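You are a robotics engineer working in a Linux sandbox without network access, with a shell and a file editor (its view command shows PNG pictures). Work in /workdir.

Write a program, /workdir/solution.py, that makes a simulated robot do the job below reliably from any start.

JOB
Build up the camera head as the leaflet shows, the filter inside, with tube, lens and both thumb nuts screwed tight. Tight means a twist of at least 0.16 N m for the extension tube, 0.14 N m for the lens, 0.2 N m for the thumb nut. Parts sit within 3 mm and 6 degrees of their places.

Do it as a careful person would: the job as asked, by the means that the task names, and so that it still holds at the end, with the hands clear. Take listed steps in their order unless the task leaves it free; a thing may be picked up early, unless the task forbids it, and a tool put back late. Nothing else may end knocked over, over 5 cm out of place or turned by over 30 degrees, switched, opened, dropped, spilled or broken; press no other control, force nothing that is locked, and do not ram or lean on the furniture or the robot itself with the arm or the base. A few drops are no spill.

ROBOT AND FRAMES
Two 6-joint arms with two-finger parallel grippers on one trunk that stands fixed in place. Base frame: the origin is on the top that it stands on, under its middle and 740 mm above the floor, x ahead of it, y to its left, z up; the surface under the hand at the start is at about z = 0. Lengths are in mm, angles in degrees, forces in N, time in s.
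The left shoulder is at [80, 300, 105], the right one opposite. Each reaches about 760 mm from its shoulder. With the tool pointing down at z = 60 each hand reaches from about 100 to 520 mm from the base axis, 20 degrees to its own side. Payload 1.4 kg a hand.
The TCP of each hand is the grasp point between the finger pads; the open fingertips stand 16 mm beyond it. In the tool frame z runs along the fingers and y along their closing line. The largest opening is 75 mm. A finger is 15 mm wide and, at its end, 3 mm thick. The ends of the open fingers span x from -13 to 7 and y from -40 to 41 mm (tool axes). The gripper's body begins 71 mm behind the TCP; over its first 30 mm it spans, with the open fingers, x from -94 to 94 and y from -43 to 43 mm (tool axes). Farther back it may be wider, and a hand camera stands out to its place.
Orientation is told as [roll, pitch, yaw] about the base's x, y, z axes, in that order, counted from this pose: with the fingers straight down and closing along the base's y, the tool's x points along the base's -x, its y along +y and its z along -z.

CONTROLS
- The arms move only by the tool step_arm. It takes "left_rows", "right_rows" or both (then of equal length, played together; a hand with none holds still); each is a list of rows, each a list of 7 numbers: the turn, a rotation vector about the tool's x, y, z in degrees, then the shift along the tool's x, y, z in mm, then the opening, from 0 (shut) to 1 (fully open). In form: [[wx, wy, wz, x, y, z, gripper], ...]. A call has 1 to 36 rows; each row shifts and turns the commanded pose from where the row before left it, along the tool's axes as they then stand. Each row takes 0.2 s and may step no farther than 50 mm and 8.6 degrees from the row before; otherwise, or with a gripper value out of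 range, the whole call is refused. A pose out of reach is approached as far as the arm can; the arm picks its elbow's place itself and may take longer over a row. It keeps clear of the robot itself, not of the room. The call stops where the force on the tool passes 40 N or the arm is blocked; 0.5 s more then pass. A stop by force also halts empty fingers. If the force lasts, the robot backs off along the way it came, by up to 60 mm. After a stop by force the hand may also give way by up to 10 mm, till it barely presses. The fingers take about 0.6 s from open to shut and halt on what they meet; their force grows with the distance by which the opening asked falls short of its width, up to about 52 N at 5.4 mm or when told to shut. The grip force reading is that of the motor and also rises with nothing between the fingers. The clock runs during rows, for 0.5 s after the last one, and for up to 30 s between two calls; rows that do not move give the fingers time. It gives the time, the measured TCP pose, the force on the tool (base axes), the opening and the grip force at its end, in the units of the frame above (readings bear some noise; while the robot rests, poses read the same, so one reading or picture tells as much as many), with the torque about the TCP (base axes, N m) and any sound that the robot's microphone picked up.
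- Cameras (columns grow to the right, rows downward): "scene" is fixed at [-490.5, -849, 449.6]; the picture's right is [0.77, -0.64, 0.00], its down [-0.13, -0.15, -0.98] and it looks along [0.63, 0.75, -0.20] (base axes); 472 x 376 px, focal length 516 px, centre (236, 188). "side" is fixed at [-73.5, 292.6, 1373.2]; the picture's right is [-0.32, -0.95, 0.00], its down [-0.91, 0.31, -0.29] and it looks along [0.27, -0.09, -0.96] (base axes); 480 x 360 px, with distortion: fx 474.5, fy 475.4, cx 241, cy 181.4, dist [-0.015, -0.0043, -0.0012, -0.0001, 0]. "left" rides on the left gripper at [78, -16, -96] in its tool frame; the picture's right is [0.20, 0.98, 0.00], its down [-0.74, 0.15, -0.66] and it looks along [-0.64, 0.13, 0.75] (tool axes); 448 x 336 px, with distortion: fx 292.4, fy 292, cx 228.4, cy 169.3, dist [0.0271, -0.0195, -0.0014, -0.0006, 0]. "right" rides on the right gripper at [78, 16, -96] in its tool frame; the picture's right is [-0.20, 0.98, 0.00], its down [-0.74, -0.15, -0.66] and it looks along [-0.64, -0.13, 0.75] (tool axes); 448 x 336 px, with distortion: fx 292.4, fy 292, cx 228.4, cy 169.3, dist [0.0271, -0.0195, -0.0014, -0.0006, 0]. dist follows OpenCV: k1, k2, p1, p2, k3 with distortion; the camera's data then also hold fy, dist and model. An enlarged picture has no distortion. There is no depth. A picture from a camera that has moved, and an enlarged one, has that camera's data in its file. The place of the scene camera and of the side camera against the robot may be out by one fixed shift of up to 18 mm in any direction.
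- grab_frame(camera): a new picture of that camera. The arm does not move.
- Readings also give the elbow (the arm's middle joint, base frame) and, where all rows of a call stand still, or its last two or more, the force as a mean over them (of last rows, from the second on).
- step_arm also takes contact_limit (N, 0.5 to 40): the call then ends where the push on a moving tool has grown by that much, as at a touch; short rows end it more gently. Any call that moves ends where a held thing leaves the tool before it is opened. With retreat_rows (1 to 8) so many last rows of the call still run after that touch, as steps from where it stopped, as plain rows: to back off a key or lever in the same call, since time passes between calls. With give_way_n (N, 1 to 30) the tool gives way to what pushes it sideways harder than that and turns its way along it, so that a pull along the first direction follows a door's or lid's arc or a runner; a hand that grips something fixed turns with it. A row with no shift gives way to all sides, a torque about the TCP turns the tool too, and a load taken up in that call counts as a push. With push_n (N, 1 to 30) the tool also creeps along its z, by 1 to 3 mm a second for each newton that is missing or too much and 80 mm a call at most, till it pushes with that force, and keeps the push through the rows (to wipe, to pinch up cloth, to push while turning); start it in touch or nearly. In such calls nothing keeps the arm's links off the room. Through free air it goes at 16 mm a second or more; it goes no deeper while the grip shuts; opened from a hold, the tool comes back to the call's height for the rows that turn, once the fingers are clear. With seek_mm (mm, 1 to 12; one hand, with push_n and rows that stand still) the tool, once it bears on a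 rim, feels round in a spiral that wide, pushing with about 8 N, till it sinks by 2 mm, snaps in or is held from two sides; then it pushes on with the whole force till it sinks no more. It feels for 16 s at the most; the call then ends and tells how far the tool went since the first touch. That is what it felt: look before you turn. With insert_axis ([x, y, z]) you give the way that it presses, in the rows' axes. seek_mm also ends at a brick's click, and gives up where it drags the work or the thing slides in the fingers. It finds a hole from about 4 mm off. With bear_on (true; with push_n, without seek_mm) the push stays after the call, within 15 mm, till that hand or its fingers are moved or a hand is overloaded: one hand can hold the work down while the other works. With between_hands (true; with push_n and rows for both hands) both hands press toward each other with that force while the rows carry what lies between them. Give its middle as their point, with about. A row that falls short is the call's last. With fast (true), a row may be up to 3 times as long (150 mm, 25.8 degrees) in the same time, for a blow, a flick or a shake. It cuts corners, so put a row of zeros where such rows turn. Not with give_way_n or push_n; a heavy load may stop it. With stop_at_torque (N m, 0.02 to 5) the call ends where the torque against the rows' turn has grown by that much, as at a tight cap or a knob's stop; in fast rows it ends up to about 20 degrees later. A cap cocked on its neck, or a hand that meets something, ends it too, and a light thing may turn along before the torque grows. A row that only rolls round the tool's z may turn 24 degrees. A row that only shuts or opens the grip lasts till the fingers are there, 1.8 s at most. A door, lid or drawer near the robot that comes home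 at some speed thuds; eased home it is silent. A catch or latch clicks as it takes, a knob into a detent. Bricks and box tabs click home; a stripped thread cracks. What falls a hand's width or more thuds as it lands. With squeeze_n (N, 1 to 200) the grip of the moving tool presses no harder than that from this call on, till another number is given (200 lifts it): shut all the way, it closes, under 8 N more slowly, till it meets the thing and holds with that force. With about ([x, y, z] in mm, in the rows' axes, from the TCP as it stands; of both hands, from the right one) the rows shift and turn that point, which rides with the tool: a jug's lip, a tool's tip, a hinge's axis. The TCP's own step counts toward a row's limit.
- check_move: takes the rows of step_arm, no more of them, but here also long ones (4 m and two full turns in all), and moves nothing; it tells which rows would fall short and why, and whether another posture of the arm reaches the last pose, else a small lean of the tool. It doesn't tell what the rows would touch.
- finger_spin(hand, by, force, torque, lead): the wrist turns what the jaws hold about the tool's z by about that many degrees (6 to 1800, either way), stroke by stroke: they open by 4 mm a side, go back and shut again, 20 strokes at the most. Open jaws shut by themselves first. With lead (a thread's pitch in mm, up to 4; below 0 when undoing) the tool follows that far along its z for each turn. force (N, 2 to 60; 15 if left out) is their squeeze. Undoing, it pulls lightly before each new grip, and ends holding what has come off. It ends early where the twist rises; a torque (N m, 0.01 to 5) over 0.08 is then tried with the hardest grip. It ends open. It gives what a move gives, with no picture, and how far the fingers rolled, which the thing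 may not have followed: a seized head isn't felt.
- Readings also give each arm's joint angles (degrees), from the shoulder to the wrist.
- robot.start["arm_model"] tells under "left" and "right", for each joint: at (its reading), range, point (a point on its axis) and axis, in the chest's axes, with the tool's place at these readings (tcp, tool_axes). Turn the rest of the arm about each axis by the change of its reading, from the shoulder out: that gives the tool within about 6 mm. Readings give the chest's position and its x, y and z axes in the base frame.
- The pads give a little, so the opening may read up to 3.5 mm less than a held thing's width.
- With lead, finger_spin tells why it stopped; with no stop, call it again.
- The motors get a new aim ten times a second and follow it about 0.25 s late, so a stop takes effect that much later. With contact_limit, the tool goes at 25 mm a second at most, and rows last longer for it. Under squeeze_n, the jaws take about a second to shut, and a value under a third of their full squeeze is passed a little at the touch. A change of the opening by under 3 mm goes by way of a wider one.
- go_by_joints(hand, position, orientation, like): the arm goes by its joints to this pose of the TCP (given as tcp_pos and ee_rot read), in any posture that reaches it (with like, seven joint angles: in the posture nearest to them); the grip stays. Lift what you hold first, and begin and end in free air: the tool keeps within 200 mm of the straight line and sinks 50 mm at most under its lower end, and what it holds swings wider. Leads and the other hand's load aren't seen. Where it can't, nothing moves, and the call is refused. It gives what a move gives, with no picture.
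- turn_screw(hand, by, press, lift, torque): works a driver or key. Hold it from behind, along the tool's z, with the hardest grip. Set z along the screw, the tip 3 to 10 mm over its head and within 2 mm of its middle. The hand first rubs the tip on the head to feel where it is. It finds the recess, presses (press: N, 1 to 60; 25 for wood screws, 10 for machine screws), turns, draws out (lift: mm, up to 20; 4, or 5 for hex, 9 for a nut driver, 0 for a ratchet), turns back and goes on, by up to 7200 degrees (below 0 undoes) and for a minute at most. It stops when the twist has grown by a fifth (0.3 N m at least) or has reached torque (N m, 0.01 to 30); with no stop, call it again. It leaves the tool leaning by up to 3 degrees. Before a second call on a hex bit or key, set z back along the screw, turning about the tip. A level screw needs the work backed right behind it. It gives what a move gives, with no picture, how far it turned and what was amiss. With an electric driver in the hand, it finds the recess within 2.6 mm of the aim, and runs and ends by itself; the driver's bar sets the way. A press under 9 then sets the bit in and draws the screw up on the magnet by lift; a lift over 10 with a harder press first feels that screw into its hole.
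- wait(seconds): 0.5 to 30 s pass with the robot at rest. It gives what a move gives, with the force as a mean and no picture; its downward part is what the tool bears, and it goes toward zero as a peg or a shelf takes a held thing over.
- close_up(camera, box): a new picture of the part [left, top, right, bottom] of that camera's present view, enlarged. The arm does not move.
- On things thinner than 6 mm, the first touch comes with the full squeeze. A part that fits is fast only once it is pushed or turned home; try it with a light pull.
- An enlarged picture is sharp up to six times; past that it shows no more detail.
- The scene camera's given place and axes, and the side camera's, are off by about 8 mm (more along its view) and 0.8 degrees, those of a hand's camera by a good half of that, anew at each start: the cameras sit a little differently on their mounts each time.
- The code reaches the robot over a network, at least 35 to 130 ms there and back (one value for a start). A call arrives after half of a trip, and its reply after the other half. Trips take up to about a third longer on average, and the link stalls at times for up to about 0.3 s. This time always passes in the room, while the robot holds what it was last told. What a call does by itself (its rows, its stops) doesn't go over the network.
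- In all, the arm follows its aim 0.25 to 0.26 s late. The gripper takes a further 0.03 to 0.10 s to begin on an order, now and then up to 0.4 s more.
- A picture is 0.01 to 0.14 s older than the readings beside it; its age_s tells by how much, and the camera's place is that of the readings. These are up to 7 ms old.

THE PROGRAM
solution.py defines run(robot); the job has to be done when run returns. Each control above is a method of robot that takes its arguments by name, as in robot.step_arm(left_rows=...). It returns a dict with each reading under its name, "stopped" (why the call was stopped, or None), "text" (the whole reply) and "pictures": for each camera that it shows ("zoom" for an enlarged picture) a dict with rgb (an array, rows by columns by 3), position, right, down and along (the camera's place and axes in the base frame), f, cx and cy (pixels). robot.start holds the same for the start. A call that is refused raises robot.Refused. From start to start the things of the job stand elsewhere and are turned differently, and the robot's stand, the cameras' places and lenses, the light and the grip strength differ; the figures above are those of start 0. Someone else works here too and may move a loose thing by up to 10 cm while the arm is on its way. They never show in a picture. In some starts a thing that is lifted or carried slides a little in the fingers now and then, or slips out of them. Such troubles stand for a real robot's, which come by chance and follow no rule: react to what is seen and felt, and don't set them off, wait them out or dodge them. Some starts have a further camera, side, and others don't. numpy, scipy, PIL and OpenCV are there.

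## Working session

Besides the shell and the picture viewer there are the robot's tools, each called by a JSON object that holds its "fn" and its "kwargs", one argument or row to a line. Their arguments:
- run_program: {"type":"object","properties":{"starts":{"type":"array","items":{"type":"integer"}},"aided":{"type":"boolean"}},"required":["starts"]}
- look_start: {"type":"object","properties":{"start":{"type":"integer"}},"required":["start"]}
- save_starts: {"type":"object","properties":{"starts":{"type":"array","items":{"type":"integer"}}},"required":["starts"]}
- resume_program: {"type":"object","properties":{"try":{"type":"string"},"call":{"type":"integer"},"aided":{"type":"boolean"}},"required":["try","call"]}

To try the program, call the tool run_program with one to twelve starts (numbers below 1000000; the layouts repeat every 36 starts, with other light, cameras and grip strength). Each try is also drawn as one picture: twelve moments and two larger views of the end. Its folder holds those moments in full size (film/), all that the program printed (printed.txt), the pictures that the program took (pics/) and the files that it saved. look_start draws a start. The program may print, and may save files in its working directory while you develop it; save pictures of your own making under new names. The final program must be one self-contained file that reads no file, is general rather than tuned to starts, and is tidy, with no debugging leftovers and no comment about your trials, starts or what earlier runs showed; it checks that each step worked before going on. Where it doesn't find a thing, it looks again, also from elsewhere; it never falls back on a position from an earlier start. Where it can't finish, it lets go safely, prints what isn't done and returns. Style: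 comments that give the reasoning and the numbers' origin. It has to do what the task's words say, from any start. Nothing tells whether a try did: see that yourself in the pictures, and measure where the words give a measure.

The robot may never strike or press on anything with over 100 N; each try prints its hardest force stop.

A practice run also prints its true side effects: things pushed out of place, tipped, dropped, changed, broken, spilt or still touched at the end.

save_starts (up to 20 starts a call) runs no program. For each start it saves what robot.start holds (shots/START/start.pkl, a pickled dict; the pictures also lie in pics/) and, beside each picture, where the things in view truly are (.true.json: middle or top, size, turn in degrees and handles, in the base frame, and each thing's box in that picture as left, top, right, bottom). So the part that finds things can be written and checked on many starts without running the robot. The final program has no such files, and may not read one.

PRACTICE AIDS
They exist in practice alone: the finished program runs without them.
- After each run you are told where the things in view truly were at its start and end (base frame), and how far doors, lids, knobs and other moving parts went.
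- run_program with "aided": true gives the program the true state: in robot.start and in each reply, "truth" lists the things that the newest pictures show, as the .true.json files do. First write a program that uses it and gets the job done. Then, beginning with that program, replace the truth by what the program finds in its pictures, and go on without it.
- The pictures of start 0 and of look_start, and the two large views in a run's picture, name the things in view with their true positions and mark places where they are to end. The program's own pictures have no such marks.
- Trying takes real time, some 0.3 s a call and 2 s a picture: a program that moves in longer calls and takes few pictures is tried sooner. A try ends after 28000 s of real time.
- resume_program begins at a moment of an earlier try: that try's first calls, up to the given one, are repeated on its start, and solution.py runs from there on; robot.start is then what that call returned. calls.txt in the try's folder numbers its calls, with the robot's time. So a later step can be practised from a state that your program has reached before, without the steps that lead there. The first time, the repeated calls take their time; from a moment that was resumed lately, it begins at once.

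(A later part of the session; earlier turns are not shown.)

```bash
cd /workdir; cat $(ls -d runs/* | tail -1)/printed.txt
```

```text
[0 0 0 0 0 0] {} -> 0.8 [398.3, 294.1, 125.7] [-0.7, 0.4, 0.1] [-0.6, -0.3, 0.0] [0.01, 0.02, -0.02] [0.6, 25.3, 0.0, 73.5, 81.6, 89.3, 0.7] None [] 0.32
clock: 0.8
left_tcp_pos: [398.3, 294.1, 125.7]
left_ee_rot: [-0.7, 0.4, 0.1]
left_force: [-0.6, -0.3, 0.0]
left_mean force: [0.21, 0.31, -0.07]
left_torque: [0.01, 0.02, -0.02]
left_finger_gap: 75.0
left_grip_force: 0.1
left_joint angles: [0.6, 25.3, 0.0, 73.5, 81.6, 89.3, 0.7]
left_elbow: [193.1, 299.1, 344.0]
right_tcp_pos: [396.9, -294.4, 127.2]
right_ee_rot: [0.7, 1.9, -0.2]
right_force: [-0.2, 0.4, -0.2]
right_mean force: [0.4, -0.06, -0.26]
right_torque: [0.0, -0.04, -0.03]
right_finger_gap: 75.0
right_grip_force: 0.1
right_joint angles: [0.5, 26.5, 0.0, 71.7, 83.7, 89.3, 0.7]
right_elbow: [198.0, -299.2, 341.0]
left joints allow a turn about the tool's z of: [120.0, -120.0]
chest position: [0.1, -0.1, 105.1]
chest axes: [[1.0, 0.0, 0.0], [0.0, 1.0, 0.0], [0.0, 0.0, 1.0]]
['stopped', 'text', 'clock', 'left_tcp_pos', 'left_ee_rot', 'left_force', 'left_mean force', 'left_torque', 'left_finger_gap', 'left_grip_force', 'left_joint angles', 'left_elbow', 'right_tcp_pos', 'right_ee_rot', 'right_force', 'right_mean force', 'right_torque', 'right_finger_gap', 'right_grip_force', 'right_joint angles', 'right_elbow', "left joints allow a turn about the tool's z of", 'chest position', 'chest axes', 'pictures']
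[0 0 0 0 0 0] {} -> 1.6 [398.3, 294.1, 125.7] [-0.7, 0.4, 0.1] [-0.5, 1.2, -0.5] [0.0, 0.0, -0.01] [0.6, 25.3, 0.0, 73.5, 81.6, 89.3, 0.7] None [] 0.33
[0 0 0 0 0 0] {} -> 3.1 [398.3, 294.1, 125.7] [-0.7, 0.4, 0.1] [-0.6, 0.2, -1.0] [-0.01, 0.02, 0.01] [0.6, 25.3, 0.0, 73.5, 81.6, 89.3, 0.7] None [] 0.67
[ 0  0  0 40  0  0] {} -> 4.2 [358.3, 293.6, 123.4] [-0.7, 1.3, 0.0] [8.4, -0.3, 2.7] [-0.02, 0.1, -0.06] [0.7, 16.6, 0.0, 86.1, 78.5, 89.3, 0.8] None [] 0.39
[0 0 0 0 0 0] {} -> 4.9 [357.6, 294.2, 123.1] [-0.7, 1.4, 0.1] [4.9, 0.6, 2.7] [0.01, 0.03, -0.03] [0.6, 16.6, 0.0, 86.3, 78.6, 89.3, 0.7] None [] 0.37
[ 0  0  0 -1  0  0] {} -> 5.7 [357.5, 294.2, 123.1] [-0.7, 1.5, 0.1] [1.3, -0.6, 0.5] [-0.02, 0.02, 0.0] [0.6, 16.6, 0.0, 86.3, 78.6, 89.3, 0.7] None [] 0.32
[ 0  0  0 -1  0  0] {} -> 6.5 [357.5, 294.4, 123.0] [-0.7, 1.5, 0.1] [0.2, -0.4, -0.4] [0.03, 0.04, -0.03] [0.6, 16.6, 0.0, 86.2, 78.6, 89.3, 0.7] None [] 0.68
[ 0  0  0 -1  0  0] {} -> 7.4 [358.1, 294.0, 123.5] [-0.7, 1.3, 0.1] [4.0, 0.1, 0.2] [0.05, 0.09, -0.04] [0.7, 16.6, 0.0, 86.1, 78.6, 89.3, 0.8] None [] 0.42
[ 0  0  0 -1  0  0] {} -> 8.2 [358.9, 294.4, 124.0] [-0.7, 1.2, 0.1] [-1.5, -0.1, -2.0] [0.04, -0.01, 0.0] [0.6, 16.6, 0.0, 85.9, 78.6, 89.3, 0.7] None [] 0.37
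[ 0  0  0 -1  0  0] {} -> 9.0 [359.9, 294.4, 125.0] [-0.7, 0.9, 0.2] [-2.2, -0.5, -1.9] [-0.02, 0.04, -0.02] [0.6, 16.6, 0.0, 85.6, 78.6, 89.3, 0.7] None [] 0.41
[ 0  0  0 -1  0  0] {} -> 9.8 [361.4, 294.6, 126.2] [-0.7, 0.6, 0.2] [-3.8, 0.6, -2.7] [0.01, -0.03, -0.01] [0.6, 16.7, 0.0, 85.3, 78.6, 89.3, 0.7] None [] 0.33
[ 0  0  0 -1  0  0] {} -> 10.6 [363.0, 294.9, 126.9] [-0.7, 0.3, 0.2] [-2.7, -0.3, 0.1] [0.02, 0.04, 0.02] [0.5, 16.7, 0.0, 85.0, 78.5, 89.3, 0.7] None [] 0.45
[ 0  0  0 -1  0  0] {} -> 11.3 [363.0, 294.4, 127.2] [-0.7, 0.3, 0.1] [-4.6, 0.6, -1.1] [0.02, 0.0, 0.03] [0.6, 16.7, 0.0, 84.9, 78.6, 89.3, 0.7] None [] 0.41
[ 0  0  0  0 -1  0] {} -> 12.1 [364.3, 294.2, 127.1] [-0.7, 0.2, 0.1] [-4.5, 0.3, -1.7] [0.03, -0.02, -0.02] [0.6, 17.0, 0.0, 84.6, 78.6, 89.3, 0.7] None [] 0.69
[ 0  0  0  0 -1  0] {} -> 12.9 [364.4, 293.3, 127.0] [-0.7, 0.2, 0.0] [-2.9, 0.5, -0.7] [0.0, -0.05, -0.04] [0.8, 17.0, 0.0, 84.6, 78.6, 89.3, 0.8] None [] 0.33
[ 0  0  0  0 -1  0] {} -> 13.7 [364.4, 293.0, 127.0] [-0.7, 0.2, 0.0] [-3.6, 1.2, -0.9] [-0.02, 0.02, -0.01] [0.8, 17.0, 0.0, 84.5, 78.6, 89.3, 0.8] None [] 0.41
[ 0  0  0  0 -1  0] {} -> 14.5 [364.5, 292.1, 127.0] [-0.7, 0.2, 0.0] [-3.8, 0.3, -1.7] [-0.01, 0.0, -0.04] [1.0, 17.0, 0.0, 84.5, 78.6, 89.3, 0.9] None [] 0.44
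[ 0  0  0  0 -1  0] {} -> 15.3 [364.5, 291.0, 127.2] [-0.7, 0.2, 0.0] [-3.3, 1.1, -1.6] [-0.02, -0.03, -0.07] [1.1, 17.0, 0.0, 84.5, 78.6, 89.3, 1.1] None [] 0.43
[ 0  0  0  0 -1  0] {} -> 16.1 [364.8, 290.9, 127.2] [-0.7, 0.2, 0.0] [-4.4, 1.0, -2.1] [-0.04, -0.04, -0.06] [1.1, 17.1, 0.0, 84.4, 78.6, 89.3, 1.1] None [] 0.41
[ 0  0  0  0 -1  0] {} -> 16.9 [364.9, 289.6, 127.0] [-0.7, 0.2, 0.0] [-4.2, -0.5, -2.6] [0.0, -0.04, -0.05] [1.4, 17.1, 0.0, 84.4, 78.6, 89.3, 1.4] None [] 0.31
[ 0  0  0  0 -1  0] {} -> 17.7 [364.9, 288.6, 127.1] [-0.7, 0.2, 0.0] [-3.6, 0.2, -1.1] [0.0, -0.02, -0.09] [1.5, 17.1, 0.0, 84.4, 78.6, 89.3, 1.5] None [] 0.74
[ 0  0  0  0 -1  0] {} -> 18.5 [364.8, 287.5, 127.1] [-0.7, 0.2, 0.0] [-3.2, 1.5, -1.9] [0.0, 0.0, -0.05] [1.7, 17.1, 0.0, 84.4, 78.6, 89.3, 1.7] None [] 0.53
[ 0  0  0  0 -1  0] {} -> 19.3 [364.8, 286.8, 127.1] [-0.7, 0.2, 0.0] [-4.3, 0.4, -2.5] [-0.04, -0.02, -0.03] [1.8, 17.1, 0.0, 84.4, 78.6, 89.3, 1.8] None [] 0.47
[0.  0.  0.  0.  1.5 0. ] {} -> 20.1 [365.5, 287.2, 127.6] [-0.7, 0.0, 0.0] [-2.0, -0.3, 0.4] [0.0, 0.01, 0.01] [1.7, 17.1, 0.0, 84.3, 78.6, 89.3, 1.8] None [] 0.48
[0.  0.  0.  0.  1.5 0. ] {} -> 20.9 [365.3, 287.3, 127.7] [-0.7, 0.0, 0.0] [-3.9, -1.2, -1.2] [0.03, 0.0, -0.04] [1.7, 17.1, 0.0, 84.3, 78.6, 89.3, 1.8] None [] 0.32
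[0.  0.  0.  0.  1.5 0. ] {} -> 21.6 [365.4, 288.4, 127.5] [-0.7, 0.0, 0.2] [-3.5, 0.7, -1.0] [0.01, 0.0, -0.03] [1.5, 17.1, 0.0, 84.3, 78.6, 89.3, 1.7] None [] 0.31
[0.  0.  0.  0.  1.5 0. ] {} -> 22.4 [365.2, 289.1, 127.7] [-0.7, 0.1, 0.2] [-4.1, -0.8, -1.9] [-0.01, -0.06, 0.07] [1.4, 17.1, 0.0, 84.3, 78.7, 89.3, 1.7] None [] 0.31
[0.  0.  0.  0.  1.5 0. ] {} -> 23.2 [365.5, 289.6, 127.6] [-0.7, 0.0, 0.3] [-4.0, -1.0, -1.9] [0.0, -0.06, 0.08] [1.4, 17.1, 0.0, 84.3, 78.7, 89.3, 1.7] None [] 0.72
[0.  0.  0.  0.  1.5 0. ] {} -> 24.0 [365.7, 291.2, 127.6] [-0.7, 0.0, 0.4] [-0.7, 0.1, 0.3] [0.05, 0.01, 0.05] [1.1, 17.1, 0.0, 84.3, 78.6, 89.3, 1.5] None [] 0.46
[0.  0.  0.  0.  1.5 0. ] {} -> 24.8 [365.8, 292.8, 127.6] [-0.7, 0.0, 0.4] [-2.1, -0.8, -1.1] [0.0, 0.02, 0.07] [0.8, 17.1, 0.0, 84.3, 78.6, 89.3, 1.2] None [] 0.35
[0.  0.  0.  0.  1.5 0. ] {} -> 25.6 [365.6, 294.0, 127.7] [-0.7, 0.0, 0.4] [-2.4, -1.5, -0.3] [-0.01, -0.01, 0.07] [0.6, 17.1, 0.0, 84.3, 78.6, 89.3, 1.0] None [] 0.33
[0.  0.  0.  0.  1.5 0. ] {} -> 26.4 [365.7, 295.6, 127.8] [-0.7, 0.0, 0.4] [-1.6, -0.4, -0.5] [-0.04, 0.0, 0.04] [0.3, 17.1, 0.0, 84.3, 78.6, 89.3, 0.7] None [] 0.36
[0.  0.  0.  0.  1.5 0. ] {} -> 27.2 [365.8, 296.6, 127.6] [-0.7, 0.0, 0.4] [0.3, -1.1, 1.1] [0.02, -0.02, 0.05] [0.2, 17.1, 0.0, 84.3, 78.6, 89.3, 0.6] None [] 0.57
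[0 0 0 0 0 2] {} -> 28.0 [366.0, 296.8, 127.5] [-0.7, -0.1, 0.4] [-0.3, -1.7, 1.4] [-0.03, 0.04, 0.02] [0.1, 17.1, 0.0, 84.3, 78.5, 89.3, 0.5] None [] 0.33
[0 0 0 0 0 2] {} -> 28.8 [366.3, 296.9, 127.2] [-0.7, -0.1, 0.4] [0.3, -1.2, 0.7] [0.02, 0.03, 0.09] [0.1, 17.1, 0.0, 84.3, 78.4, 89.3, 0.5] None [] 0.65
[0 0 0 0 0 2] {} -> 29.6 [365.5, 297.1, 124.3] [-0.7, 0.1, 0.4] [0.6, -0.7, 1.9] [0.0, 0.05, 0.05] [0.1, 17.1, 0.0, 85.0, 78.0, 89.3, 0.5] None [] 0.35
[0 0 0 0 0 2] {} -> 30.4 [365.2, 297.2, 122.1] [-0.7, 0.2, 0.4] [-1.8, -0.4, 1.0] [0.03, 0.03, 0.05] [0.1, 17.1, 0.0, 85.5, 77.6, 89.3, 0.5] None [] 0.31
[0 0 0 0 0 2] {} -> 31.2 [366.5, 297.2, 121.3] [-0.7, -0.1, 0.4] [-0.8, -1.2, 1.1] [0.03, 0.06, 0.0] [0.1, 17.2, 0.0, 85.6, 77.1, 89.3, 0.5] None [] 0.35
[0 0 0 0 0 2] {} -> 32.0 [365.9, 297.3, 119.4] [-0.7, 0.0, 0.4] [0.8, 0.0, 2.1] [0.01, 0.03, 0.04] [0.1, 17.1, 0.0, 86.1, 76.8, 89.3, 0.4] None [] 0.41
[ 0  0  0  0  0 -2] {} -> 32.8 [365.7, 297.1, 119.4] [-0.7, 0.1, 0.4] [-0.8, -0.5, 1.0] [-0.02, 0.03, 0.01] [0.1, 17.2, 0.0, 86.1, 76.8, 89.3, 0.5] None [] 0.39
[ 0  0  0  0  0 -2] {} -> 33.6 [365.4, 297.7, 119.5] [-0.7, 0.1, 0.3] [-2.1, 0.0, -1.2] [-0.02, -0.01, 0.07] [0.0, 17.2, 0.0, 86.1, 76.9, 89.3, 0.4] None [] 0.44
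[ 0  0  0  0  0 -2] {} -> 34.4 [365.2, 297.6, 120.0] [-0.7, 0.2, 0.4] [-1.0, -1.2, -0.6] [-0.01, -0.06, 0.04] [0.0, 17.1, 0.0, 86.0, 77.0, 89.3, 0.4] None [] 0.64
[ 0  0  0  0  0 -2] {} -> 35.2 [366.8, 297.8, 122.1] [-0.7, -0.2, 0.4] [-2.1, 0.1, -1.3] [0.03, -0.1, 0.05] [0.0, 17.2, 0.0, 85.4, 77.3, 89.3, 0.4] None [] 0.32
[ 0  0  0  0  0 -2] {} -> 36.1 [366.6, 297.5, 123.3] [-0.7, -0.1, 0.4] [-5.0, 0.3, -3.4] [-0.01, -0.08, 0.03] [0.0, 17.2, 0.0, 85.1, 77.6, 89.3, 0.4] None [] 0.38
[ 0  0  0  0  0 -2] {} -> 36.9 [366.6, 297.7, 126.0] [-0.7, -0.1, 0.4] [-2.3, -0.2, -0.5] [0.0, -0.04, 0.01] [0.0, 17.2, 0.0, 84.5, 78.2, 89.3, 0.4] None [] 0.32
[ 0  0 40  0  0  0] {} -> 38.4 [365.9, 300.0, 123.8] [-1.0, 0.4, -39.2] [5.4, 0.6, 2.6] [-0.02, 0.09, 0.04] [4.4, 16.0, 0.0, 86.6, 78.3, 89.4, -34.8] None [] 0.88
[  0   0 -40   0   0   0] {} -> 40.0 [366.9, 297.3, 127.0] [-0.7, -0.1, -0.5] [3.3, -0.1, 1.1] [0.0, 0.08, -0.09] [0.2, 17.2, 0.0, 84.2, 78.4, 89.3, -0.3] None [] 0.6
{'stopped': None, 'text': 'left hand would fall short: row 1, 2 (row 1: joint 4 at its end (1 is at the shoulder); short by 62.0 mm and 0.0 degrees; no clear posture reaches the last pose from here; it does with the tool turned by [21.0, -21.0, 0.0] degrees about the base axes)', 'left hand would fall short': 'row 1, 2 (row 1: joint 4 at its end (1 is at the shoulder); short by 62.0 mm and 0.0 degrees; no clear posture reaches the last pose from here; it does with the tool turned by [21.0, -21.0, 0.0] degrees about the base axes)', 'pictures': {}} 0.40790653228759766
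taken ['stopped', 'text', 'taken', 'pictures'] 0.46656250953674316
3.97 times; it has an f, cx and cy of its own (333, 448, 3) 0.4068126678466797
3.33 times; it has an f, cx and cy of its own (333, 448, 3) 0.36277151107788086
1.67 times; it has an f, cx and cy of its own (333, 448, 3) 0.38477587699890137
1.00 times; it has an f, cx and cy of its own (333, 448, 3) 0.4298737049102783
clock: 41.8
left_tcp_pos: [349.7, 252.7, 253.1]
left_ee_rot: [0.3, -40.1, -29.1]
left_force: [-1.6, 1.7, -2.0]
left_torque: [-0.05, -0.05, 0.01]
left_finger_gap: 75.0
left_grip_force: 0.1
left_joint angles: [3.2, -14.8, 0.0, 93.5, 64.1, 74.0, -20.4]
left_elbow: [11.9, 303.0, 359.9]
right_tcp_pos: [396.9, -294.5, 127.2]
right_ee_rot: [0.7, 1.9, -0.2]
right_force: [1.0, 0.4, 0.8]
right_torque: [0.0, 0.03, -0.03]
right_finger_gap: 75.0
right_grip_force: 0.2
right_joint angles: [0.5, 26.5, 0.0, 71.7, 83.7, 89.3, 0.7]
right_elbow: [198.0, -299.2, 341.0]
chest position: [0.1, -0.1, 105.1]
chest axes: [[1.0, 0.0001, 0.0], [-0.0001, 1.0, 0.0], [0.0, 0.0, 1.0]] 0.4712965488433838
[0 0 0 0 0 0] {} -> 42.6 [349.8, 252.7, 253.1] [0.3, -40.1, -29.2] [-0.1, 0.3, 1.0] [0.01, -0.05, 0.09] [3.2, -14.9, 0.0, 93.5, 64.1, 73.9, -20.4] None [] 0.31
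clock: 48.2
left_tcp_pos: [349.7, 252.5, 252.9]
left_ee_rot: [0.3, -40.1, -29.2]
left_force: [-0.2, -0.5, 1.2]
left_mean force: [-0.44, 0.72, 0.64]
left_torque: [0.02, 0.0, 0.05]
left_finger_gap: 75.0
left_grip_force: 0.0
left_joint angles: [3.2, -14.9, 0.0, 93.5, 64.1, 73.9, -20.4]
left_elbow: [11.9, 303.0, 359.9]
right_tcp_pos: [396.9, -294.5, 127.2]
right_ee_rot: [0.7, 1.9, -0.2]
right_force: [0.2, 0.9, -0.1]
right_mean force: [0.05, -0.02, -0.04]
right_torque: [0.02, -0.03, 0.03]
right_finger_gap: 75.0
right_grip_force: 0.0
right_joint angles: [0.5, 26.5, 0.0, 71.7, 83.7, 89.3, 0.7]
right_elbow: [198.0, -299.2, 341.0]
chest position: [0.1, -0.1, 105.1]
chest axes: [[1.0, 0.0, 0.0], [0.0, 1.0, 0.0], [0.0, 0.0, 1.0]] 1.9040062427520752
```

```bash
mkdir -p /workdir/src /workdir/exp; cd /workdir; cat > src/a_kin.py <<'E'
import cv2
import numpy as np
from scipy.spatial.transform import Rotation

# ----------------------------------------------------------------------------
# Frames and kinematics. Poses are 4 x 4 matrices; mm and degrees throughout.
# ----------------------------------------------------------------------------
UP = np.array([0.0, 0.0, 1.0])
TOOL_DOWN = np.diag([-1.0, 1.0, -1.0])
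MIRROR = {"left": -1.0, "right": 1.0}
# Link sizes as robot.start["arm_model"] gives them. The fixed third joint of
# the readings is left out, so a posture has six angles.
FOOT = {"left": np.array([60.0, 300.0, 105.0]), "right": np.array([60.0, -300.0, 105.0])}
SHOULDER, UPPER_ARM, FOREARM, FOREARM_KINK, WRIST = 20.0, 264.0, 252.24, 13.76, 74.0
TCP_FROM_WRIST = np.array([44.0, 0.0, 166.3])
Q_MIN = np.array([-148.0, -88.0, 2.0, -88.0, 2.0, -118.0])
Q_MAX = np.array([173.0, 118.0, 175.0, 88.0, 178.0, 118.0])


def unit(v):
    v = np.asarray(v, float)
    return v / np.maximum(np.linalg.norm(v, axis=-1, keepdims=True), 1e-12)


def turn(rotvec):
    return cv2.Rodrigues(np.radians(np.asarray(rotvec, float)))[0]


def turn_of(R):
    return Rotation.from_matrix(R[:3, :3]).as_rotvec(degrees=True)


def turn_onto(a, b):
    """The least turn that takes direction a to direction b."""
    axis = np.cross(a, b)
    return turn(unit(axis) * np.degrees(np.arctan2(np.linalg.norm(axis), np.dot(a, b))))


def angle_between(a, b):
    return np.degrees(np.arctan2(np.linalg.norm(np.cross(a, b)), np.dot(a, b)))


def heading(v):
    return np.degrees(np.arctan2(v[1], v[0]))


def wrap(angle, period=360.0):
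    return (angle + period / 2) % period - period / 2


def frame(R=None, p=(0, 0, 0)):
    T = np.eye(4)
    if R is not None:
        T[:3, :3] = R[:3, :3]
    T[:3, 3] = p
    return T


def inv(T):
    return frame(T[:3, :3].T, -T[:3, :3].T @ T[:3, 3])


def apply(T, points):
    return np.asarray(points, float) @ T[:3, :3].T + T[:3, 3]


def shifted(T, by):
    return frame(T, T[:3, 3] + by)


def turned_about(T, R, point):
    return frame(R @ T[:3, :3], point + R @ (T[:3, 3] - point))


def blend(A, B, s):
    return frame(A[:3, :3] @ turn(s * turn_of(inv(A) @ B)), (1 - s) * A[:3, 3] + s * B[:3, 3])


def chain(hand, q):
    """The tool's pose at posture q, with a point and the axis of each joint."""
    m = MIRROR[hand]
    R = turn([0, 0, m * q[0]])
    out, side = R[:, 0], R[:, 1]
    points = [FOOT[hand], FOOT[hand] + SHOULDER * out]
    for length, pitch in ((UPPER_ARM, q[1]), (FOREARM, q[1] + q[2] - FOREARM_KINK), (WRIST, q[1] + q[2] + q[3])):
        points.append(points[-1] + length * (np.sin(np.radians(pitch)) * out + np.cos(np.radians(pitch)) * UP))
    R = R @ turn([0, q[1] + q[2] + q[3] - 180, 0])
    nod = -m * R[:, 0]
    R = R @ turn([-m * (q[4] - 90), 0, 0]) @ turn([0, 0, -m * q[5]]) @ TOOL_DOWN
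    axes = [m * UP, side, side, side, nod, m * R[:, 2]]
    return frame(R, points[-1] + R @ TCP_FROM_WRIST), np.array(points + points[-1:]), np.array(axes)


def forward(hand, q):
    return chain(hand, q)[0]


def postures(hand, T):
    """Elbow-up joint angles for one pose or a stack of them; NaN out of reach."""
    m = MIRROR[hand]
    R = T[..., :3, :3]
    w = T[..., :3, 3] - R @ TCP_FROM_WRIST - FOOT[hand]
    swing = np.arctan2(w[..., 1], w[..., 0])
    c, s = np.cos(swing)[..., None], np.sin(swing)[..., None]
    ahead = c * R[..., 0, :] + s * R[..., 1, :]
    aside = c * R[..., 1, :] - s * R[..., 0, :]
    pitch = np.arctan2(-ahead[..., 2], -R[..., 2, 2]) + np.pi
    nod = np.arcsin(np.clip(aside[..., 2], -1, 1))
    roll = np.arctan2(-aside[..., 0], aside[..., 1])
    r = np.hypot(w[..., 0], w[..., 1]) - SHOULDER - WRIST * np.sin(pitch)
    z = w[..., 2] - WRIST * np.cos(pitch)
    with np.errstate(invalid="ignore"):
        bend = np.arccos((r * r + z * z - UPPER_ARM ** 2 - FOREARM ** 2) / (2 * UPPER_ARM * FOREARM))
    lift = np.arctan2(r, z) - np.arctan2(FOREARM * np.sin(bend), UPPER_ARM + FOREARM * np.cos(bend))
    elbow = bend + np.radians(FOREARM_KINK)
    q = [m * swing, lift, elbow, pitch - lift - elbow, np.pi / 2 - m * nod, -m * roll]
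    return np.degrees(np.stack(q, axis=-1))


def joint_margin(hand, T):
    """Degrees left to the nearest joint stop; below zero where a pose can't be reached."""
    q = postures(hand, T)
    return np.nan_to_num(np.minimum(q - Q_MIN, Q_MAX - q), nan=-90.0).min(axis=-1)
E
cat > t1.py <<'E'
import sys; sys.path.insert(0,'src')
from a_kin import *
import pickle,json
np.set_printoptions(precision=2,suppress=True,linewidth=160)
for s in (0,1):
  d=pickle.load(open(f'shots/{s}/start.pkl','rb'))
  for h in ('left','right'):
    q=np.delete(d['arm_model'][h]['at'],2)
    T=forward(h,q); print(T[:3,3],d[h+'_tcp_pos'],Rotation.from_matrix(T[:3,:3]@TOOL_DOWN).as_euler('xyz',degrees=True),d[h+'_ee_rot'],postures(h,T)-q)
q=np.array([3.2,-14.9,93.5,64.1,73.9,-20.4]);T=forward('left',q);print(T[:3,3],Rotation.from_matrix(T[:3,:3]@TOOL_DOWN).as_euler('xyz',degrees=True),postures('left',T)-q,postures('right',forward('right',q))-q)
# nominal camera mount
for h in ('left','right'):
  Ms=[]
  for s in range(36):
    d=pickle.load(open(f'shots/{s}/start.pkl','rb'))
    p=d['pictures'][h]; am=d['arm_model'][h]
    T=frame(np.array(am['tool_axes']).T,np.array(am['tcp'])+[0,0,105])
    C=frame(np.array([p['right'],p['down'],p['along']]).T,p['position'])
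    Ms.append(inv(T)@C)
    if s<36 and h=='left': print(p['f'],p['cx'],p['cy'],p['rgb'].shape,end='|')
  print()
  print(np.array2string(np.mean(Ms,0),precision=4),np.std(Ms,0).max(1))
p=json.load(open('runs/003_start0/pics/006_zoom.json'))
def hit(u,v,z):
    d=np.array(p['along'])+np.array(p['right'])*(u/1.6-p['cx'])/p['f']+np.array(p['down'])*(v/1.6-p['cy'])/p['f']
    return np.array(p['position'])+d*(z-p['position'][2])/d[2]
print(hit(577,489,15),hit(131,312,56),hit(383,278,55),hit(208,343,45),hit(553,235,45),hit(205,252,120),hit(570,138,120),hit(385,339,5))
E
python3 t1.py
```

```text
[398.34 294.22 125.77] [398.3, 294.4, 125.7] [-0.67  0.4   0.18] [-0.7, 0.4, 0.2] [ 0. -0. -0. -0.  0.  0.]
[ 396.82 -294.56  127.24] [396.9, -294.7, 127.2] [ 0.68  1.88 -0.2 ] [0.7, 1.9, -0.2] [ 0.  0. -0.  0.  0.  0.]
[396.   295.08 109.97] [396.0, 295.0, 110.0] [-0.53  0.94  0.14] [-0.5, 0.9, 0.1] [ 0.  0. -0.  0.  0.  0.]
[ 399.87 -294.57  120.66] [399.9, -294.6, 120.6] [ 0.74  0.78 -0.05] [0.7, 0.8, -0.1] [-0. -0. -0.  0.  0. -0.]
[349.66 252.37 253.02] [  0.34 -40.16 -29.19] [ 0. -0.  0. -0.  0.  0.] [ 0. -0.  0. -0.  0.  0.]
292.4 228.4 169.3 (336, 448, 3)|292.4 228.4 169.3 (336, 448, 3)|292.4 228.4 169.3 (336, 448, 3)|292.4 228.4 169.3 (336, 448, 3)|292.4 228.4 169.3 (336, 448, 3)|292.4 228.4 169.3 (336, 448, 3)|292.4 228.4 169.3 (336, 448, 3)|292.4 228.4 169.3 (336, 448, 3)|292.4 228.4 169.3 (336, 448, 3)|292.4 228.4 169.3 (336, 448, 3)|292.4 228.4 169.3 (336, 448, 3)|292.4 228.4 169.3 (336, 448, 3)|292.4 228.4 169.3 (336, 448, 3)|292.4 228.4 169.3 (336, 448, 3)|292.4 228.4 169.3 (336, 448, 3)|292.4 228.4 169.3 (336, 448, 3)|292.4 228.4 169.3 (336, 448, 3)|292.4 228.4 169.3 (336, 448, 3)|292.4 228.4 169.3 (336, 448, 3)|292.4 228.4 169.3 (336, 448, 3)|292.4 228.4 169.3 (336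, 448, 3)|292.4 228.4 169.3 (336, 448, 3)|292.4 228.4 169.3 (336, 448, 3)|292.4 228.4 169.3 (336, 448, 3)|292.4 228.4 169.3 (336, 448, 3)|292.4 228.4 169.3 (336, 448, 3)|292.4 228.4 169.3 (336, 448, 3)|292.4 228.4 169.3 (336, 448, 3)|292.4 228.4 169.3 (336, 448, 3)|292.4 228.4 169.3 (336, 448, 3)|292.4 228.4 169.3 (336, 448, 3)|292.4 228.4 169.3 (336, 448, 3)|292.4 228.4 169.3 (336, 448, 3)|292.4 228.4 169.3 (336, 448, 3)|292.4 228.4 169.3 (336, 448, 3)|292.4 228.4 169.3 (336, 448, 3)|
[[  0.2033  -0.7386  -0.6428  78.3446]
 [  0.9791   0.1535   0.1334 -16.3721]
 [  0.0002  -0.6565   0.7543 -96.7502]
 [  0.       0.       0.       1.    ]] [0.72 0.81 0.13 0.  ]

[[ -0.2025  -0.7387  -0.6429  78.1107]
 [  0.9793  -0.1526  -0.1331  16.1343]
 [  0.0002  -0.6566   0.7543 -95.5617]
 [  0.       0.       0.       1.    ]] [1.03 0.37 1.06 0.  ]
[302.83  71.84  15.  ] [389.4  189.02  56.  ] [375.26 111.86  55.  ] [375.91 168.77  45.  ] [375.05  55.63  45.  ] [377.67 167.63 120.  ] [376.94  53.9  120.  ] [372.53 111.17   5.  ]
```

```bash
cd /workdir; cat > exp/arm0.py <<'E'
import pickle, time
np.set_printoptions(precision=2,suppress=True,linewidth=200)
MOUNT={'left':np.array([[0.2033,-0.7386,-0.6428,78],[0.9791,0.1535,0.1334,-16],[0.0002,-0.6565,0.7543,-96],[0,0,0,1]]),
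 'right':np.array([[-0.2025,-0.7387,-0.6429,78],[0.9793,-0.1526,-0.1331,16],[0.0002,-0.6566,0.7543,-96],[0,0,0,1]])}
LOG=[]
def tool(p,yaw=0,pitch=0,roll=0):
    return frame(turn([0,0,yaw])@turn([0,-pitch,0])@turn([roll,0,0])@TOOL_DOWN,p)
class Arm:
    def __init__(s,robot,hand):
        s.robot=robot;s.hand=hand;s.grip=1.0
        s.read(robot.start); s.cmd=s.T.copy()
    def read(s,r):
        h=s.hand; s.r=r
        s.q=np.delete(r[h+'_joint angles'],2)
        s.T=frame(Rotation.from_euler('xyz',r[h+'_ee_rot'],degrees=True).as_matrix()@TOOL_DOWN,r[h+'_tcp_pos'])
        s.F=np.array(r[h+'_force']); s.M=np.array(r[h+'_torque']); s.gap=r[h+'_finger_gap']
        return r
    def joints(s,T):
        r=s.robot.go_by_joints(hand=s.hand,position=T[:3,3].tolist(),orientation=Rotation.from_matrix(T[:3,:3]@TOOL_DOWN).as_euler('xyz',degrees=True).tolist(),like=np.insert(postures(s.hand,T),2,0).tolist())
        s.cmd=T.copy(); return s.read(r)
    def play(s,poses,**k):
        for i in range(0,len(poses),36):
            rows=[]
            for T in poses[i:i+36]:
                D=inv(s.cmd)@T; rows.append([*turn_of(D).tolist(),*D[:3,3].tolist(),s.grip]); s.cmd=T
            r=s.read(s.robot.step_arm(**{s.hand+'_rows':rows},**k))
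            if r['stopped']: print('STOP',r['stopped']); break
        return r
    def line(s,T,mm=25,deg=6,rest=0,**k):
        D=inv(s.cmd)@T
        n=int(max(np.linalg.norm(D[:3,3])/mm,np.linalg.norm(turn_of(D))/deg))+1
        return s.play([blend(s.cmd,T,(i+1)/n) for i in range(n)]+[T]*rest,**k)
    def jmove(s,T):
        a=postures(s.hand,s.cmd);b=postures(s.hand,T)
        n=1
        while True:
            P=[s.cmd]+[forward(s.hand,a+(b-a)*(i+1)/n) for i in range(n)]
            if all(np.linalg.norm((inv(x)@y)[:3,3])<40 and np.linalg.norm(turn_of(inv(x)@y))<8 for x,y in zip(P,P[1:])): break
            n+=1
        return s.play(P[1:]+[T])
    def pix(s,X):
        c=apply(inv(s.T@MOUNT[s.hand]),X)
        return c[...,:2]/c[...,2:]*292.4+[228.4,169.3]
    def shot(s,X=None,tag='',pad=15,box=None):
        if X is None and box is None: p=s.robot.grab_frame(camera=s.hand); pic=p['pictures'][s.hand]
        else:
            if box is None:
                u=s.pix(X); lo=u.min(0)-pad;hi=u.max(0)+pad
                box=[int(max(lo[0],0)),int(max(lo[1],0)),int(min(hi[0],448)),int(min(hi[1],336))]
            p=s.robot.close_up(camera=s.hand,box=box); pic=p['pictures']['zoom']
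        LOG.append(dict(hand=s.hand,tag=tag,pic=pic,q=s.q,T=s.T,cmd=s.cmd,F=s.F,M=s.M,gap=s.gap,truth=p.get('truth')))
        return p
def save(): pickle.dump(LOG,open('log.pkl','wb'))
E
cat > exp/e1.py <<'E'
def run(robot):
    B=np.array([372,98,0.])
    corners=B+np.array([[x,y,z] for x in(-25,25) for y in (-68,68) for z in (45,)]+[[0,55,125],[0,-55,125]]+[[42*np.cos(a),42*np.sin(a),0] for a in np.arange(8)*np.pi/4])
    rng=np.random.default_rng(0)
    for hand in ('left','right'):
        A=Arm(robot,hand)
        m=MIRROR[hand]
        home=forward(hand,[0,-15,90,60,90,0])
        A.joints(home)
        for g in (1,0.6,0.3,0.0):
            A.grip=g; A.line(A.cmd,rest=5); A.shot(tag='fing')
            A.shot(tag='fingz',box=[110,80,334,248])
        A.grip=1
        Q=[]
        while len(Q)<30:
            q=rng.uniform([-20,-40,50,10,40,-110],[85,45,150,86,140,110])
            T=forward(hand,q); C=T@MOUNT[hand]
            c=apply(inv(C),corners); u=c[:,:2]/c[:,2:]*292.4+[228.4,169.3]
            W=chain(hand,q)[1][-1]
            if c[:,2].min()<100 or c[:,2].mean()>380 or T[2,3]<165 or C[2,3]<190 or T[0,3]>440 or W[0]>430 or T[0,3]<150: continue
            if u[:,0].min()<60 or u[:,0].max()>390 or u[:,1].min()<20 or u[:,1].max()>260: continue
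            if any((u[:,1]>130)&((u[:,0]<160)|(u[:,0]>290))): continue
            Q.append(q)
        for q in sorted(Q,key=lambda q:q[5]):
            A.jmove(forward(hand,q))
            print(hand,q,A.q-q,A.F)
            A.shot(corners,'base',pad=20)
        A.jmove(home)
    save()
E
cat src/a_kin.py exp/arm0.py exp/e1.py > solution.py
```

```text
(no output)
```

{"fn": "run_program", "kwargs": {
  "starts": [0,36,72],
  "aided": true
}}

```text
start 0: the program ran to its end; ended at 156 s after 148 calls; force stops 0; side effects: none; picture: runs/005_start0/film.png
truly, at the start (base frame, mm): red filter middle [424.0, 453.0, 5.0], turned 92.0 degrees; ring light middle [384.0, -29.0, 8.0], turned 4.0 degrees; spacer middle [386.0, 175.0, 28.0], turned -169.0 degrees; spacer middle [289.0, 167.0, 28.0], turned -17.0 degrees; extension tube middle [182.0, 167.0, 9.0], turned -65.0 degrees; lens middle [492.0, 167.0, 19.0], turned 1.0 degrees; thumb nut middle [233.0, 32.0, 8.0], turned 79.0 degrees; thumb nut middle [300.0, 58.0, 8.0], turned 128.0 degrees; optics board middle [370.0, 320.0, 11.0], turned -90.0 degrees; light rest middle [361.0, -108.0, 6.0], turned -120.0 degrees; leaflet middle [646.0, 62.0, 133.0], turned -97.0 degrees
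truly, at the end (base frame, mm): red filter middle [424.0, 453.0, 5.0], turned 92.0 degrees; ring light middle [384.0, -29.0, 8.0], turned 4.0 degrees; spacer middle [386.0, 175.0, 28.0], turned -169.0 degrees; spacer middle [289.0, 167.0, 28.0], turned -17.0 degrees; extension tube middle [182.0, 167.0, 9.0], turned -65.0 degrees; lens middle [492.0, 167.0, 19.0], turned 1.0 degrees; thumb nut middle [233.0, 32.0, 8.0], turned 79.0 degrees; thumb nut middle [300.0, 58.0, 8.0], turned 128.0 degrees; optics board middle [370.0, 320.0, 11.0], turned -90.0 degrees; light rest middle [361.0, -108.0, 6.0], turned -120.0 degrees; leaflet middle [646.0, 62.0, 133.0], turned -97.0 degrees
6] [ 0.22 -0.29  0.65 -0.57  0.63 -0.34] [-0.5  1.  -0.5]
right [ 35.35  -5.65  86.85  57.94  81.14 -72.77] [ 0.25 -0.85  0.65 -0.24  0.66 -0.63] [-2.2  0.  -2. ]
right [ 68.21 -12.9  127.22  17.27 121.43 -66.99] [-0.41 -0.1  -0.22  0.93 -0.73 -0.51] [1.4 4.6 0.7]
right [ 67.32  19.95  62.62  85.87 116.2  -61.73] [ 0.18 -1.05  1.18 -0.87  0.6  -0.67] [-2.1 -4.8 -3.9]
right [ 64.01  -1.12 104.33  55.96 124.41 -60.41] [ 0.19  0.92 -0.83  0.64 -0.81 -0.79] [0.2 6.6 2.7]
right [ 60.     9.84  85.71  58.27 108.55 -57.85] [ 0.6  -0.14  0.09  0.33  0.95 -0.25] [-1.4 -3.1 -2.1]
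right [ 83.26  13.02  81.35  71.64 139.65 -51.04] [-0.26 -0.32  0.35 -1.34 -0.85 -1.06] [ 0.8 -3.8 -2.6]
right [ 29.5    8.23  76.98  76.42  69.46 -46.6 ] [ 0.3   1.07  0.02 -0.52  0.54 -0.2 ] [ 0.5  0.  -0.8]
right [ 63.96  12.98  67.86  79.15 105.83 -11.86] [ 0.04  0.02 -0.76 -0.25 -0.53 -0.34] [ 0.5 -2.  -2.2]
right [ 71.03   0.18  84.89  71.17 108.     4.9 ] [-0.33  0.82 -0.79  0.63 -0.9  -0.8 ] [2.2 3.2 3.6]
right [ 77.87   3.52  86.36  71.66 121.77   4.95] [-0.07 -0.42 -0.26 -0.56 -0.47 -0.45] [ 0.  -4.4 -2.4]
right [ 51.08 -13.28  97.37  67.04  91.75  36.07] [ 0.02  0.58 -0.67  0.76  0.35 -0.77] [0.9 2.8 3.1]
right [26.22 18.89 62.71 73.   46.89 38.34] [-0.02 -1.59  2.19 -0.7   0.41 -0.44] [-5.4 -1.  -4.2]
right [36.96  0.3  83.78 57.46 61.54 47.8 ] [-0.06 -0.2   0.22 -0.26 -0.74 -0.3 ] [2.8 1.2 2.5]
right [ 42.88 -14.4  117.07  39.44  72.33  55.59] [-0.08  0.7  -0.47  0.26 -0.53 -0.59] [2.5 0.7 2.6]
right [ 42.45 -25.43 114.14  56.56  79.6   55.87] [-0.45  0.73  0.26 -0.76 -0.9  -0.97] [ 1.2  0.  -1.6]
right [38.96  1.71 89.26 63.14 66.4  70.77] [ 0.44 -1.01  1.64 -1.24  0.9  -0.07] [-2.9 -2.2 -3. ]
right [48.9  16.54 60.48 80.03 78.79 72.97] [-0.3  -0.74  1.32 -0.93 -0.39 -0.57] [ 2.  -0.4  0.6]
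right [54.11  2.53 99.96 42.48 84.2  81.18] [-0.11  1.07 -1.56  1.12 -0.6  -0.58] [2.4 4.  2.5]
right [41.57 29.1  53.29 82.07 63.96 84.71] [ 0.33 -0.9   0.81 -0.87  0.64 -0.11] [-3.  -1.5 -1.6]
right [ 21.44 -18.25 130.44  17.39  42.35  85.59] [ 0.46  0.95 -0.14 -0.69  0.85  0.01] [2.3 1.1 1.1]
right [43.73 14.   81.07 58.   72.42 88.6 ] [-0.33 -0.8   1.03 -0.9  -0.62 -0.4 ] [-1.3 -2.5 -1.1]
right [28.5  29.4  51.18 84.07 48.03 92.56] [ 0.   -0.4   0.42 -0.37  0.47 -0.86] [-5.9 -1.4 -2.8]
right [ 47.73  14.53  70.79  63.73  70.67 101.06] [-0.23  1.07 -0.79  0.67 -0.77 -0.56] [6.6 5.8 4.7]
right [ 62.64 -11.74 100.93  47.77 100.86 103.89] [-0.54  0.64 -0.83  0.63 -0.96 -0.59] [1.6 2.  1.9]

start 36: the program ran to its end; ended at 163 s after 148 calls; force stops 0; side effects: none; picture: runs/005_start36/film.png
truly, at the start (base frame, mm): red filter middle [424.0, 453.0, 5.0], turned 92.0 degrees; ring light middle [384.0, -29.0, 8.0], turned 4.0 degrees; spacer middle [386.0, 175.0, 28.0], turned -169.0 degrees; spacer middle [289.0, 167.0, 28.0], turned -17.0 degrees; extension tube middle [182.0, 167.0, 9.0], turned -65.0 degrees; lens middle [492.0, 167.0, 19.0], turned 1.0 degrees; thumb nut middle [233.0, 32.0, 8.0], turned 79.0 degrees; thumb nut middle [300.0, 58.0, 8.0], turned 128.0 degrees; optics board middle [370.0, 320.0, 11.0], turned -90.0 degrees; light rest middle [361.0, -108.0, 6.0], turned -120.0 degrees; leaflet middle [646.0, 62.0, 133.0], turned -97.0 degrees
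truly, at the end (base frame, mm): red filter middle [424.0, 453.0, 5.0], turned 92.0 degrees; ring light middle [384.0, -29.0, 8.0], turned 4.0 degrees; spacer middle [386.0, 175.0, 28.0], turned -169.0 degrees; spacer middle [289.0, 167.0, 28.0], turned -17.0 degrees; extension tube middle [182.0, 167.0, 9.0], turned -65.0 degrees; lens middle [492.0, 167.0, 19.0], turned 1.0 degrees; thumb nut middle [233.0, 32.0, 8.0], turned 79.0 degrees; thumb nut middle [300.0, 58.0, 8.0], turned 128.0 degrees; optics board middle [370.0, 320.0, 11.0], turned -90.0 degrees; light rest middle [361.0, -108.0, 6.0], turned -120.0 degrees; leaflet middle [646.0, 62.0, 133.0], turned -97.0 degrees
[ 0.22 -0.59  0.95 -0.87  0.63 -0.34] [-3.3 -0.8 -3. ]
right [ 35.35  -5.65  86.85  57.94  81.14 -72.77] [ 0.25 -0.45  0.75 -0.54  0.46 -0.43] [-2.8 -0.9 -4. ]
right [ 68.21 -12.9  127.22  17.27 121.43 -66.99] [-0.31  0.5  -0.42  0.53 -0.93 -0.81] [1.6 1.6 1.9]
right [ 67.32  19.95  62.62  85.87 116.2  -61.73] [ 0.28 -0.95  1.18 -0.87  0.8  -0.57] [-1.2 -4.2 -3.5]
right [ 64.01  -1.12 104.33  55.96 124.41 -60.41] [ 0.49  0.82 -0.83  1.04 -0.81 -0.09] [0.8 4.2 2.3]
right [ 60.     9.84  85.71  58.27 108.55 -57.85] [ 0.3  -0.64  0.79  0.13  0.75 -0.35] [-1.7 -3.8 -2.7]
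right [ 83.26  13.02  81.35  71.64 139.65 -51.04] [-0.06 -1.22  1.05 -1.24 -0.65 -0.96] [ 2.1 -4.3 -2.1]
right [ 29.5    8.23  76.98  76.42  69.46 -46.6 ] [ 0.4   1.07  0.02 -0.32  1.04 -0.2 ] [-0.8  0.3 -3.1]
right [ 63.96  12.98  67.86  79.15 105.83 -11.86] [-0.26 -0.38  0.34 -0.75 -0.93 -0.74] [-0.8 -4.2 -3.3]
right [ 71.03   0.18  84.89  71.17 108.     4.9 ] [-0.13  0.22 -0.09  0.33 -0.5  -0.5 ] [2.5 2.1 2.9]
right [ 77.87   3.52  86.36  71.66 121.77   4.95] [-0.17 -0.62 -0.16 -0.56 -0.57 -0.45] [ 1.  -0.3 -0.5]
right [ 51.08 -13.28  97.37  67.04  91.75  36.07] [ 0.32  0.28 -0.27  0.56  0.45 -0.57] [0.3 2.4 3.4]
right [26.22 18.89 62.71 73.   46.89 38.34] [ 0.08 -0.79  0.69 -0.1   0.81 -0.24] [-4.1 -0.7 -2.3]
right [36.96  0.3  83.78 57.46 61.54 47.8 ] [-0.46  0.5  -0.48  0.24 -0.84 -0.6 ] [2.5 0.6 2.8]
right [ 42.88 -14.4  117.07  39.44  72.33  55.59] [-0.38  0.8  -1.07  0.86 -0.63 -0.89] [3.  0.1 2.5]
right [ 42.45 -25.43 114.14  56.56  79.6   55.87] [-0.25  0.63  0.66 -0.86 -0.7  -0.67] [ 0.4 -0.6 -1.2]
right [38.96  1.71 89.26 63.14 66.4  70.77] [ 0.14 -0.41  0.54 -0.74  0.7  -0.47] [-4.3 -3.6 -4.5]
right [48.9  16.54 60.48 80.03 78.79 72.97] [-0.1  -0.24  0.12 -0.43 -0.39 -0.37] [-4.  -5.6 -7.1]
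right [54.11  2.53 99.96 42.48 84.2  81.18] [-0.31  0.57 -0.36  0.32 -0.6  -0.48] [2.8 3.  2. ]
right [41.57 29.1  53.29 82.07 63.96 84.71] [ 0.13 -0.8   0.71 -0.67  0.54 -0.61] [-4.4 -3.2 -3.8]
right [ 21.44 -18.25 130.44  17.39  42.35  85.59] [ 0.36  0.45 -0.64  0.41  0.55  0.11] [2.1 1.4 1.3]
right [43.73 14.   81.07 58.   72.42 88.6 ] [-0.33 -0.6   0.53 -0.5  -0.52 -0.4 ] [-1.6 -2.5 -0.9]
right [28.5  29.4  51.18 84.07 48.03 92.56] [ 0.2  -0.7   0.52 -0.67  0.47 -0.36] [-6.1 -2.5 -4.1]
right [ 47.73  14.53  70.79  63.73  70.67 101.06] [-0.23  0.17  0.71 -0.13 -0.77 -0.46] [-1.6 -2.9 -2.8]
right [ 62.64 -11.74 100.93  47.77 100.86 103.89] [-0.54  0.54 -0.13 -0.17 -1.06 -0.79] [2.4 3.2 3.4]

start 72: the program ran to its end; ended at 150 s after 148 calls; force stops 0; side effects: none; picture: runs/005_start72/film.png
truly, at the start (base frame, mm): red filter middle [424.0, 453.0, 5.0], turned 92.0 degrees; ring light middle [384.0, -29.0, 8.0], turned 4.0 degrees; spacer middle [386.0, 175.0, 28.0], turned -169.0 degrees; spacer middle [289.0, 167.0, 28.0], turned -17.0 degrees; extension tube middle [182.0, 167.0, 9.0], turned -65.0 degrees; lens middle [492.0, 167.0, 19.0], turned 1.0 degrees; thumb nut middle [233.0, 32.0, 8.0], turned 79.0 degrees; thumb nut middle [300.0, 58.0, 8.0], turned 128.0 degrees; optics board middle [370.0, 320.0, 11.0], turned -90.0 degrees; light rest middle [361.0, -108.0, 6.0], turned -120.0 degrees; leaflet middle [646.0, 62.0, 133.0], turned -97.0 degrees
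truly, at the end (base frame, mm): red filter middle [424.0, 453.0, 5.0], turned 92.0 degrees; ring light middle [384.0, -29.0, 8.0], turned 4.0 degrees; spacer middle [386.0, 175.0, 28.0], turned -169.0 degrees; spacer middle [289.0, 167.0, 28.0], turned -17.0 degrees; extension tube middle [182.0, 167.0, 9.0], turned -65.0 degrees; lens middle [492.0, 167.0, 19.0], turned 1.0 degrees; thumb nut middle [233.0, 32.0, 8.0], turned 79.0 degrees; thumb nut middle [300.0, 58.0, 8.0], turned 128.0 degrees; optics board middle [370.0, 320.0, 11.0], turned -90.0 degrees; light rest middle [361.0, -108.0, 6.0], turned -120.0 degrees; leaflet middle [646.0, 62.0, 133.0], turned -97.0 degrees
[ 0.02 -0.19  0.95 -1.17  0.63 -0.44] [-2.  -1.7 -1.7]
right [ 35.35  -5.65  86.85  57.94  81.14 -72.77] [ 0.35 -0.35  0.85 -0.94  0.96 -0.43] [-2.9 -0.8 -4.9]
right [ 68.21 -12.9  127.22  17.27 121.43 -66.99] [ 0.19  1.3  -1.52  1.13 -0.03 -0.01] [2.2 2.2 1.8]
right [ 67.32  19.95  62.62  85.87 116.2  -61.73] [ 0.38 -0.85  1.48 -1.07  0.8  -0.47] [-1.8 -4.3 -4.2]
right [ 64.01  -1.12 104.33  55.96 124.41 -60.41] [-0.21  1.02 -1.33  0.94 -0.71 -0.79] [0.7 6.2 3. ]
right [ 60.     9.84  85.71  58.27 108.55 -57.85] [ 0.3  -1.04  1.19  0.33  0.55 -0.45] [-2.3 -4.3 -2.8]
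right [ 83.26  13.02  81.35  71.64 139.65 -51.04] [-0.26 -0.42  0.25 -0.84 -0.75 -0.86] [ 1.7 -3.7 -2.1]
right [ 29.5    8.23  76.98  76.42  69.46 -46.6 ] [ 0.4   0.47  0.52 -0.42  0.54 -0.3 ] [ 1.1  1.6 -1.3]
right [ 63.96  12.98  67.86  79.15 105.83 -11.86] [-0.56 -0.68  1.34 -1.35 -0.93 -0.74] [-1.4 -4.  -3.3]
right [ 71.03   0.18  84.89  71.17 108.     4.9 ] [-0.23 -0.18  0.81 -0.27 -0.7  -0.6 ] [2.4 6.4 5.5]
right [ 77.87   3.52  86.36  71.66 121.77   4.95] [-0.27 -0.82  0.14 -1.16 -0.67 -0.65] [ 1.6 -1.7  1.1]
right [ 51.08 -13.28  97.37  67.04  91.75  36.07] [ 0.22  0.48 -0.67  0.96  0.65 -0.57] [-0.1  2.8  3.7]
right [26.22 18.89 62.71 73.   46.89 38.34] [ 0.28 -0.69  0.59 -0.2   0.51 -0.24] [ 0.5 -0.4  1.4]
right [36.96  0.3  83.78 57.46 61.54 47.8 ] [-0.26 -0.1   0.22  0.14 -0.64 -0.3 ] [ 1.  -0.8 -0.2]
right [ 42.88 -14.4  117.07  39.44  72.33  55.59] [-0.78 -0.1  -0.47  1.16 -1.03 -1.09] [3.6 1.3 2.1]
right [ 42.45 -25.43 114.14  56.56  79.6   55.87] [-0.45  0.23 -0.04 -0.06 -0.5  -0.57] [ 2.1 -0.1 -0.5]
right [38.96  1.71 89.26 63.14 66.4  70.77] [ 0.24 -0.01 -0.26 -0.04  0.9  -0.57] [-1.2 -0.6 -0.8]
right [48.9  16.54 60.48 80.03 78.79 72.97] [-0.5  -0.24 -0.08 -0.13 -0.69 -0.87] [-3.  -4.1 -3.9]
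right [54.11  2.53 99.96 42.48 84.2  81.18] [-0.41  0.47 -0.56  0.82 -0.9  -0.78] [2.9 3.3 2.7]
right [41.57 29.1  53.29 82.07 63.96 84.71] [ 0.03 -0.5   0.21 -0.27  0.64 -0.61] [-5.7 -3.  -4. ]
right [ 21.44 -18.25 130.44  17.39  42.35  85.59] [ 0.16 -0.15 -0.14  0.51  0.65 -0.19] [2.9 1.5 1.7]
right [43.73 14.   81.07 58.   72.42 88.6 ] [-0.23 -0.9   1.03 -0.7  -0.52 -0.6 ] [-2.6 -3.4 -2.6]
right [28.5  29.4  51.18 84.07 48.03 92.56] [ 0.1   0.1  -0.88  0.33  0.47 -0.46] [5.3 1.7 4.3]
right [ 47.73  14.53  70.79  63.73  70.67 101.06] [-0.33  0.37  0.41  0.27 -0.97 -0.66] [5.2 3.9 3.8]
right [ 62.64 -11.74 100.93  47.77 100.86 103.89] [-0.84 -0.26  0.37  0.33 -1.26 -0.89] [2.7 1.5 2.2]
```

```bash
cd /workdir; ls runs; ls $(ls -d runs/* | tail -1); df -h . | tail -1
```

```text
003_start0
004_start0
005_start0
005_start36
005_start72
calls.txt
film
film.png
log.pkl
pics
printed.txt
solution.py
/dev/vda        252G  1.6G   80G   2% /
```

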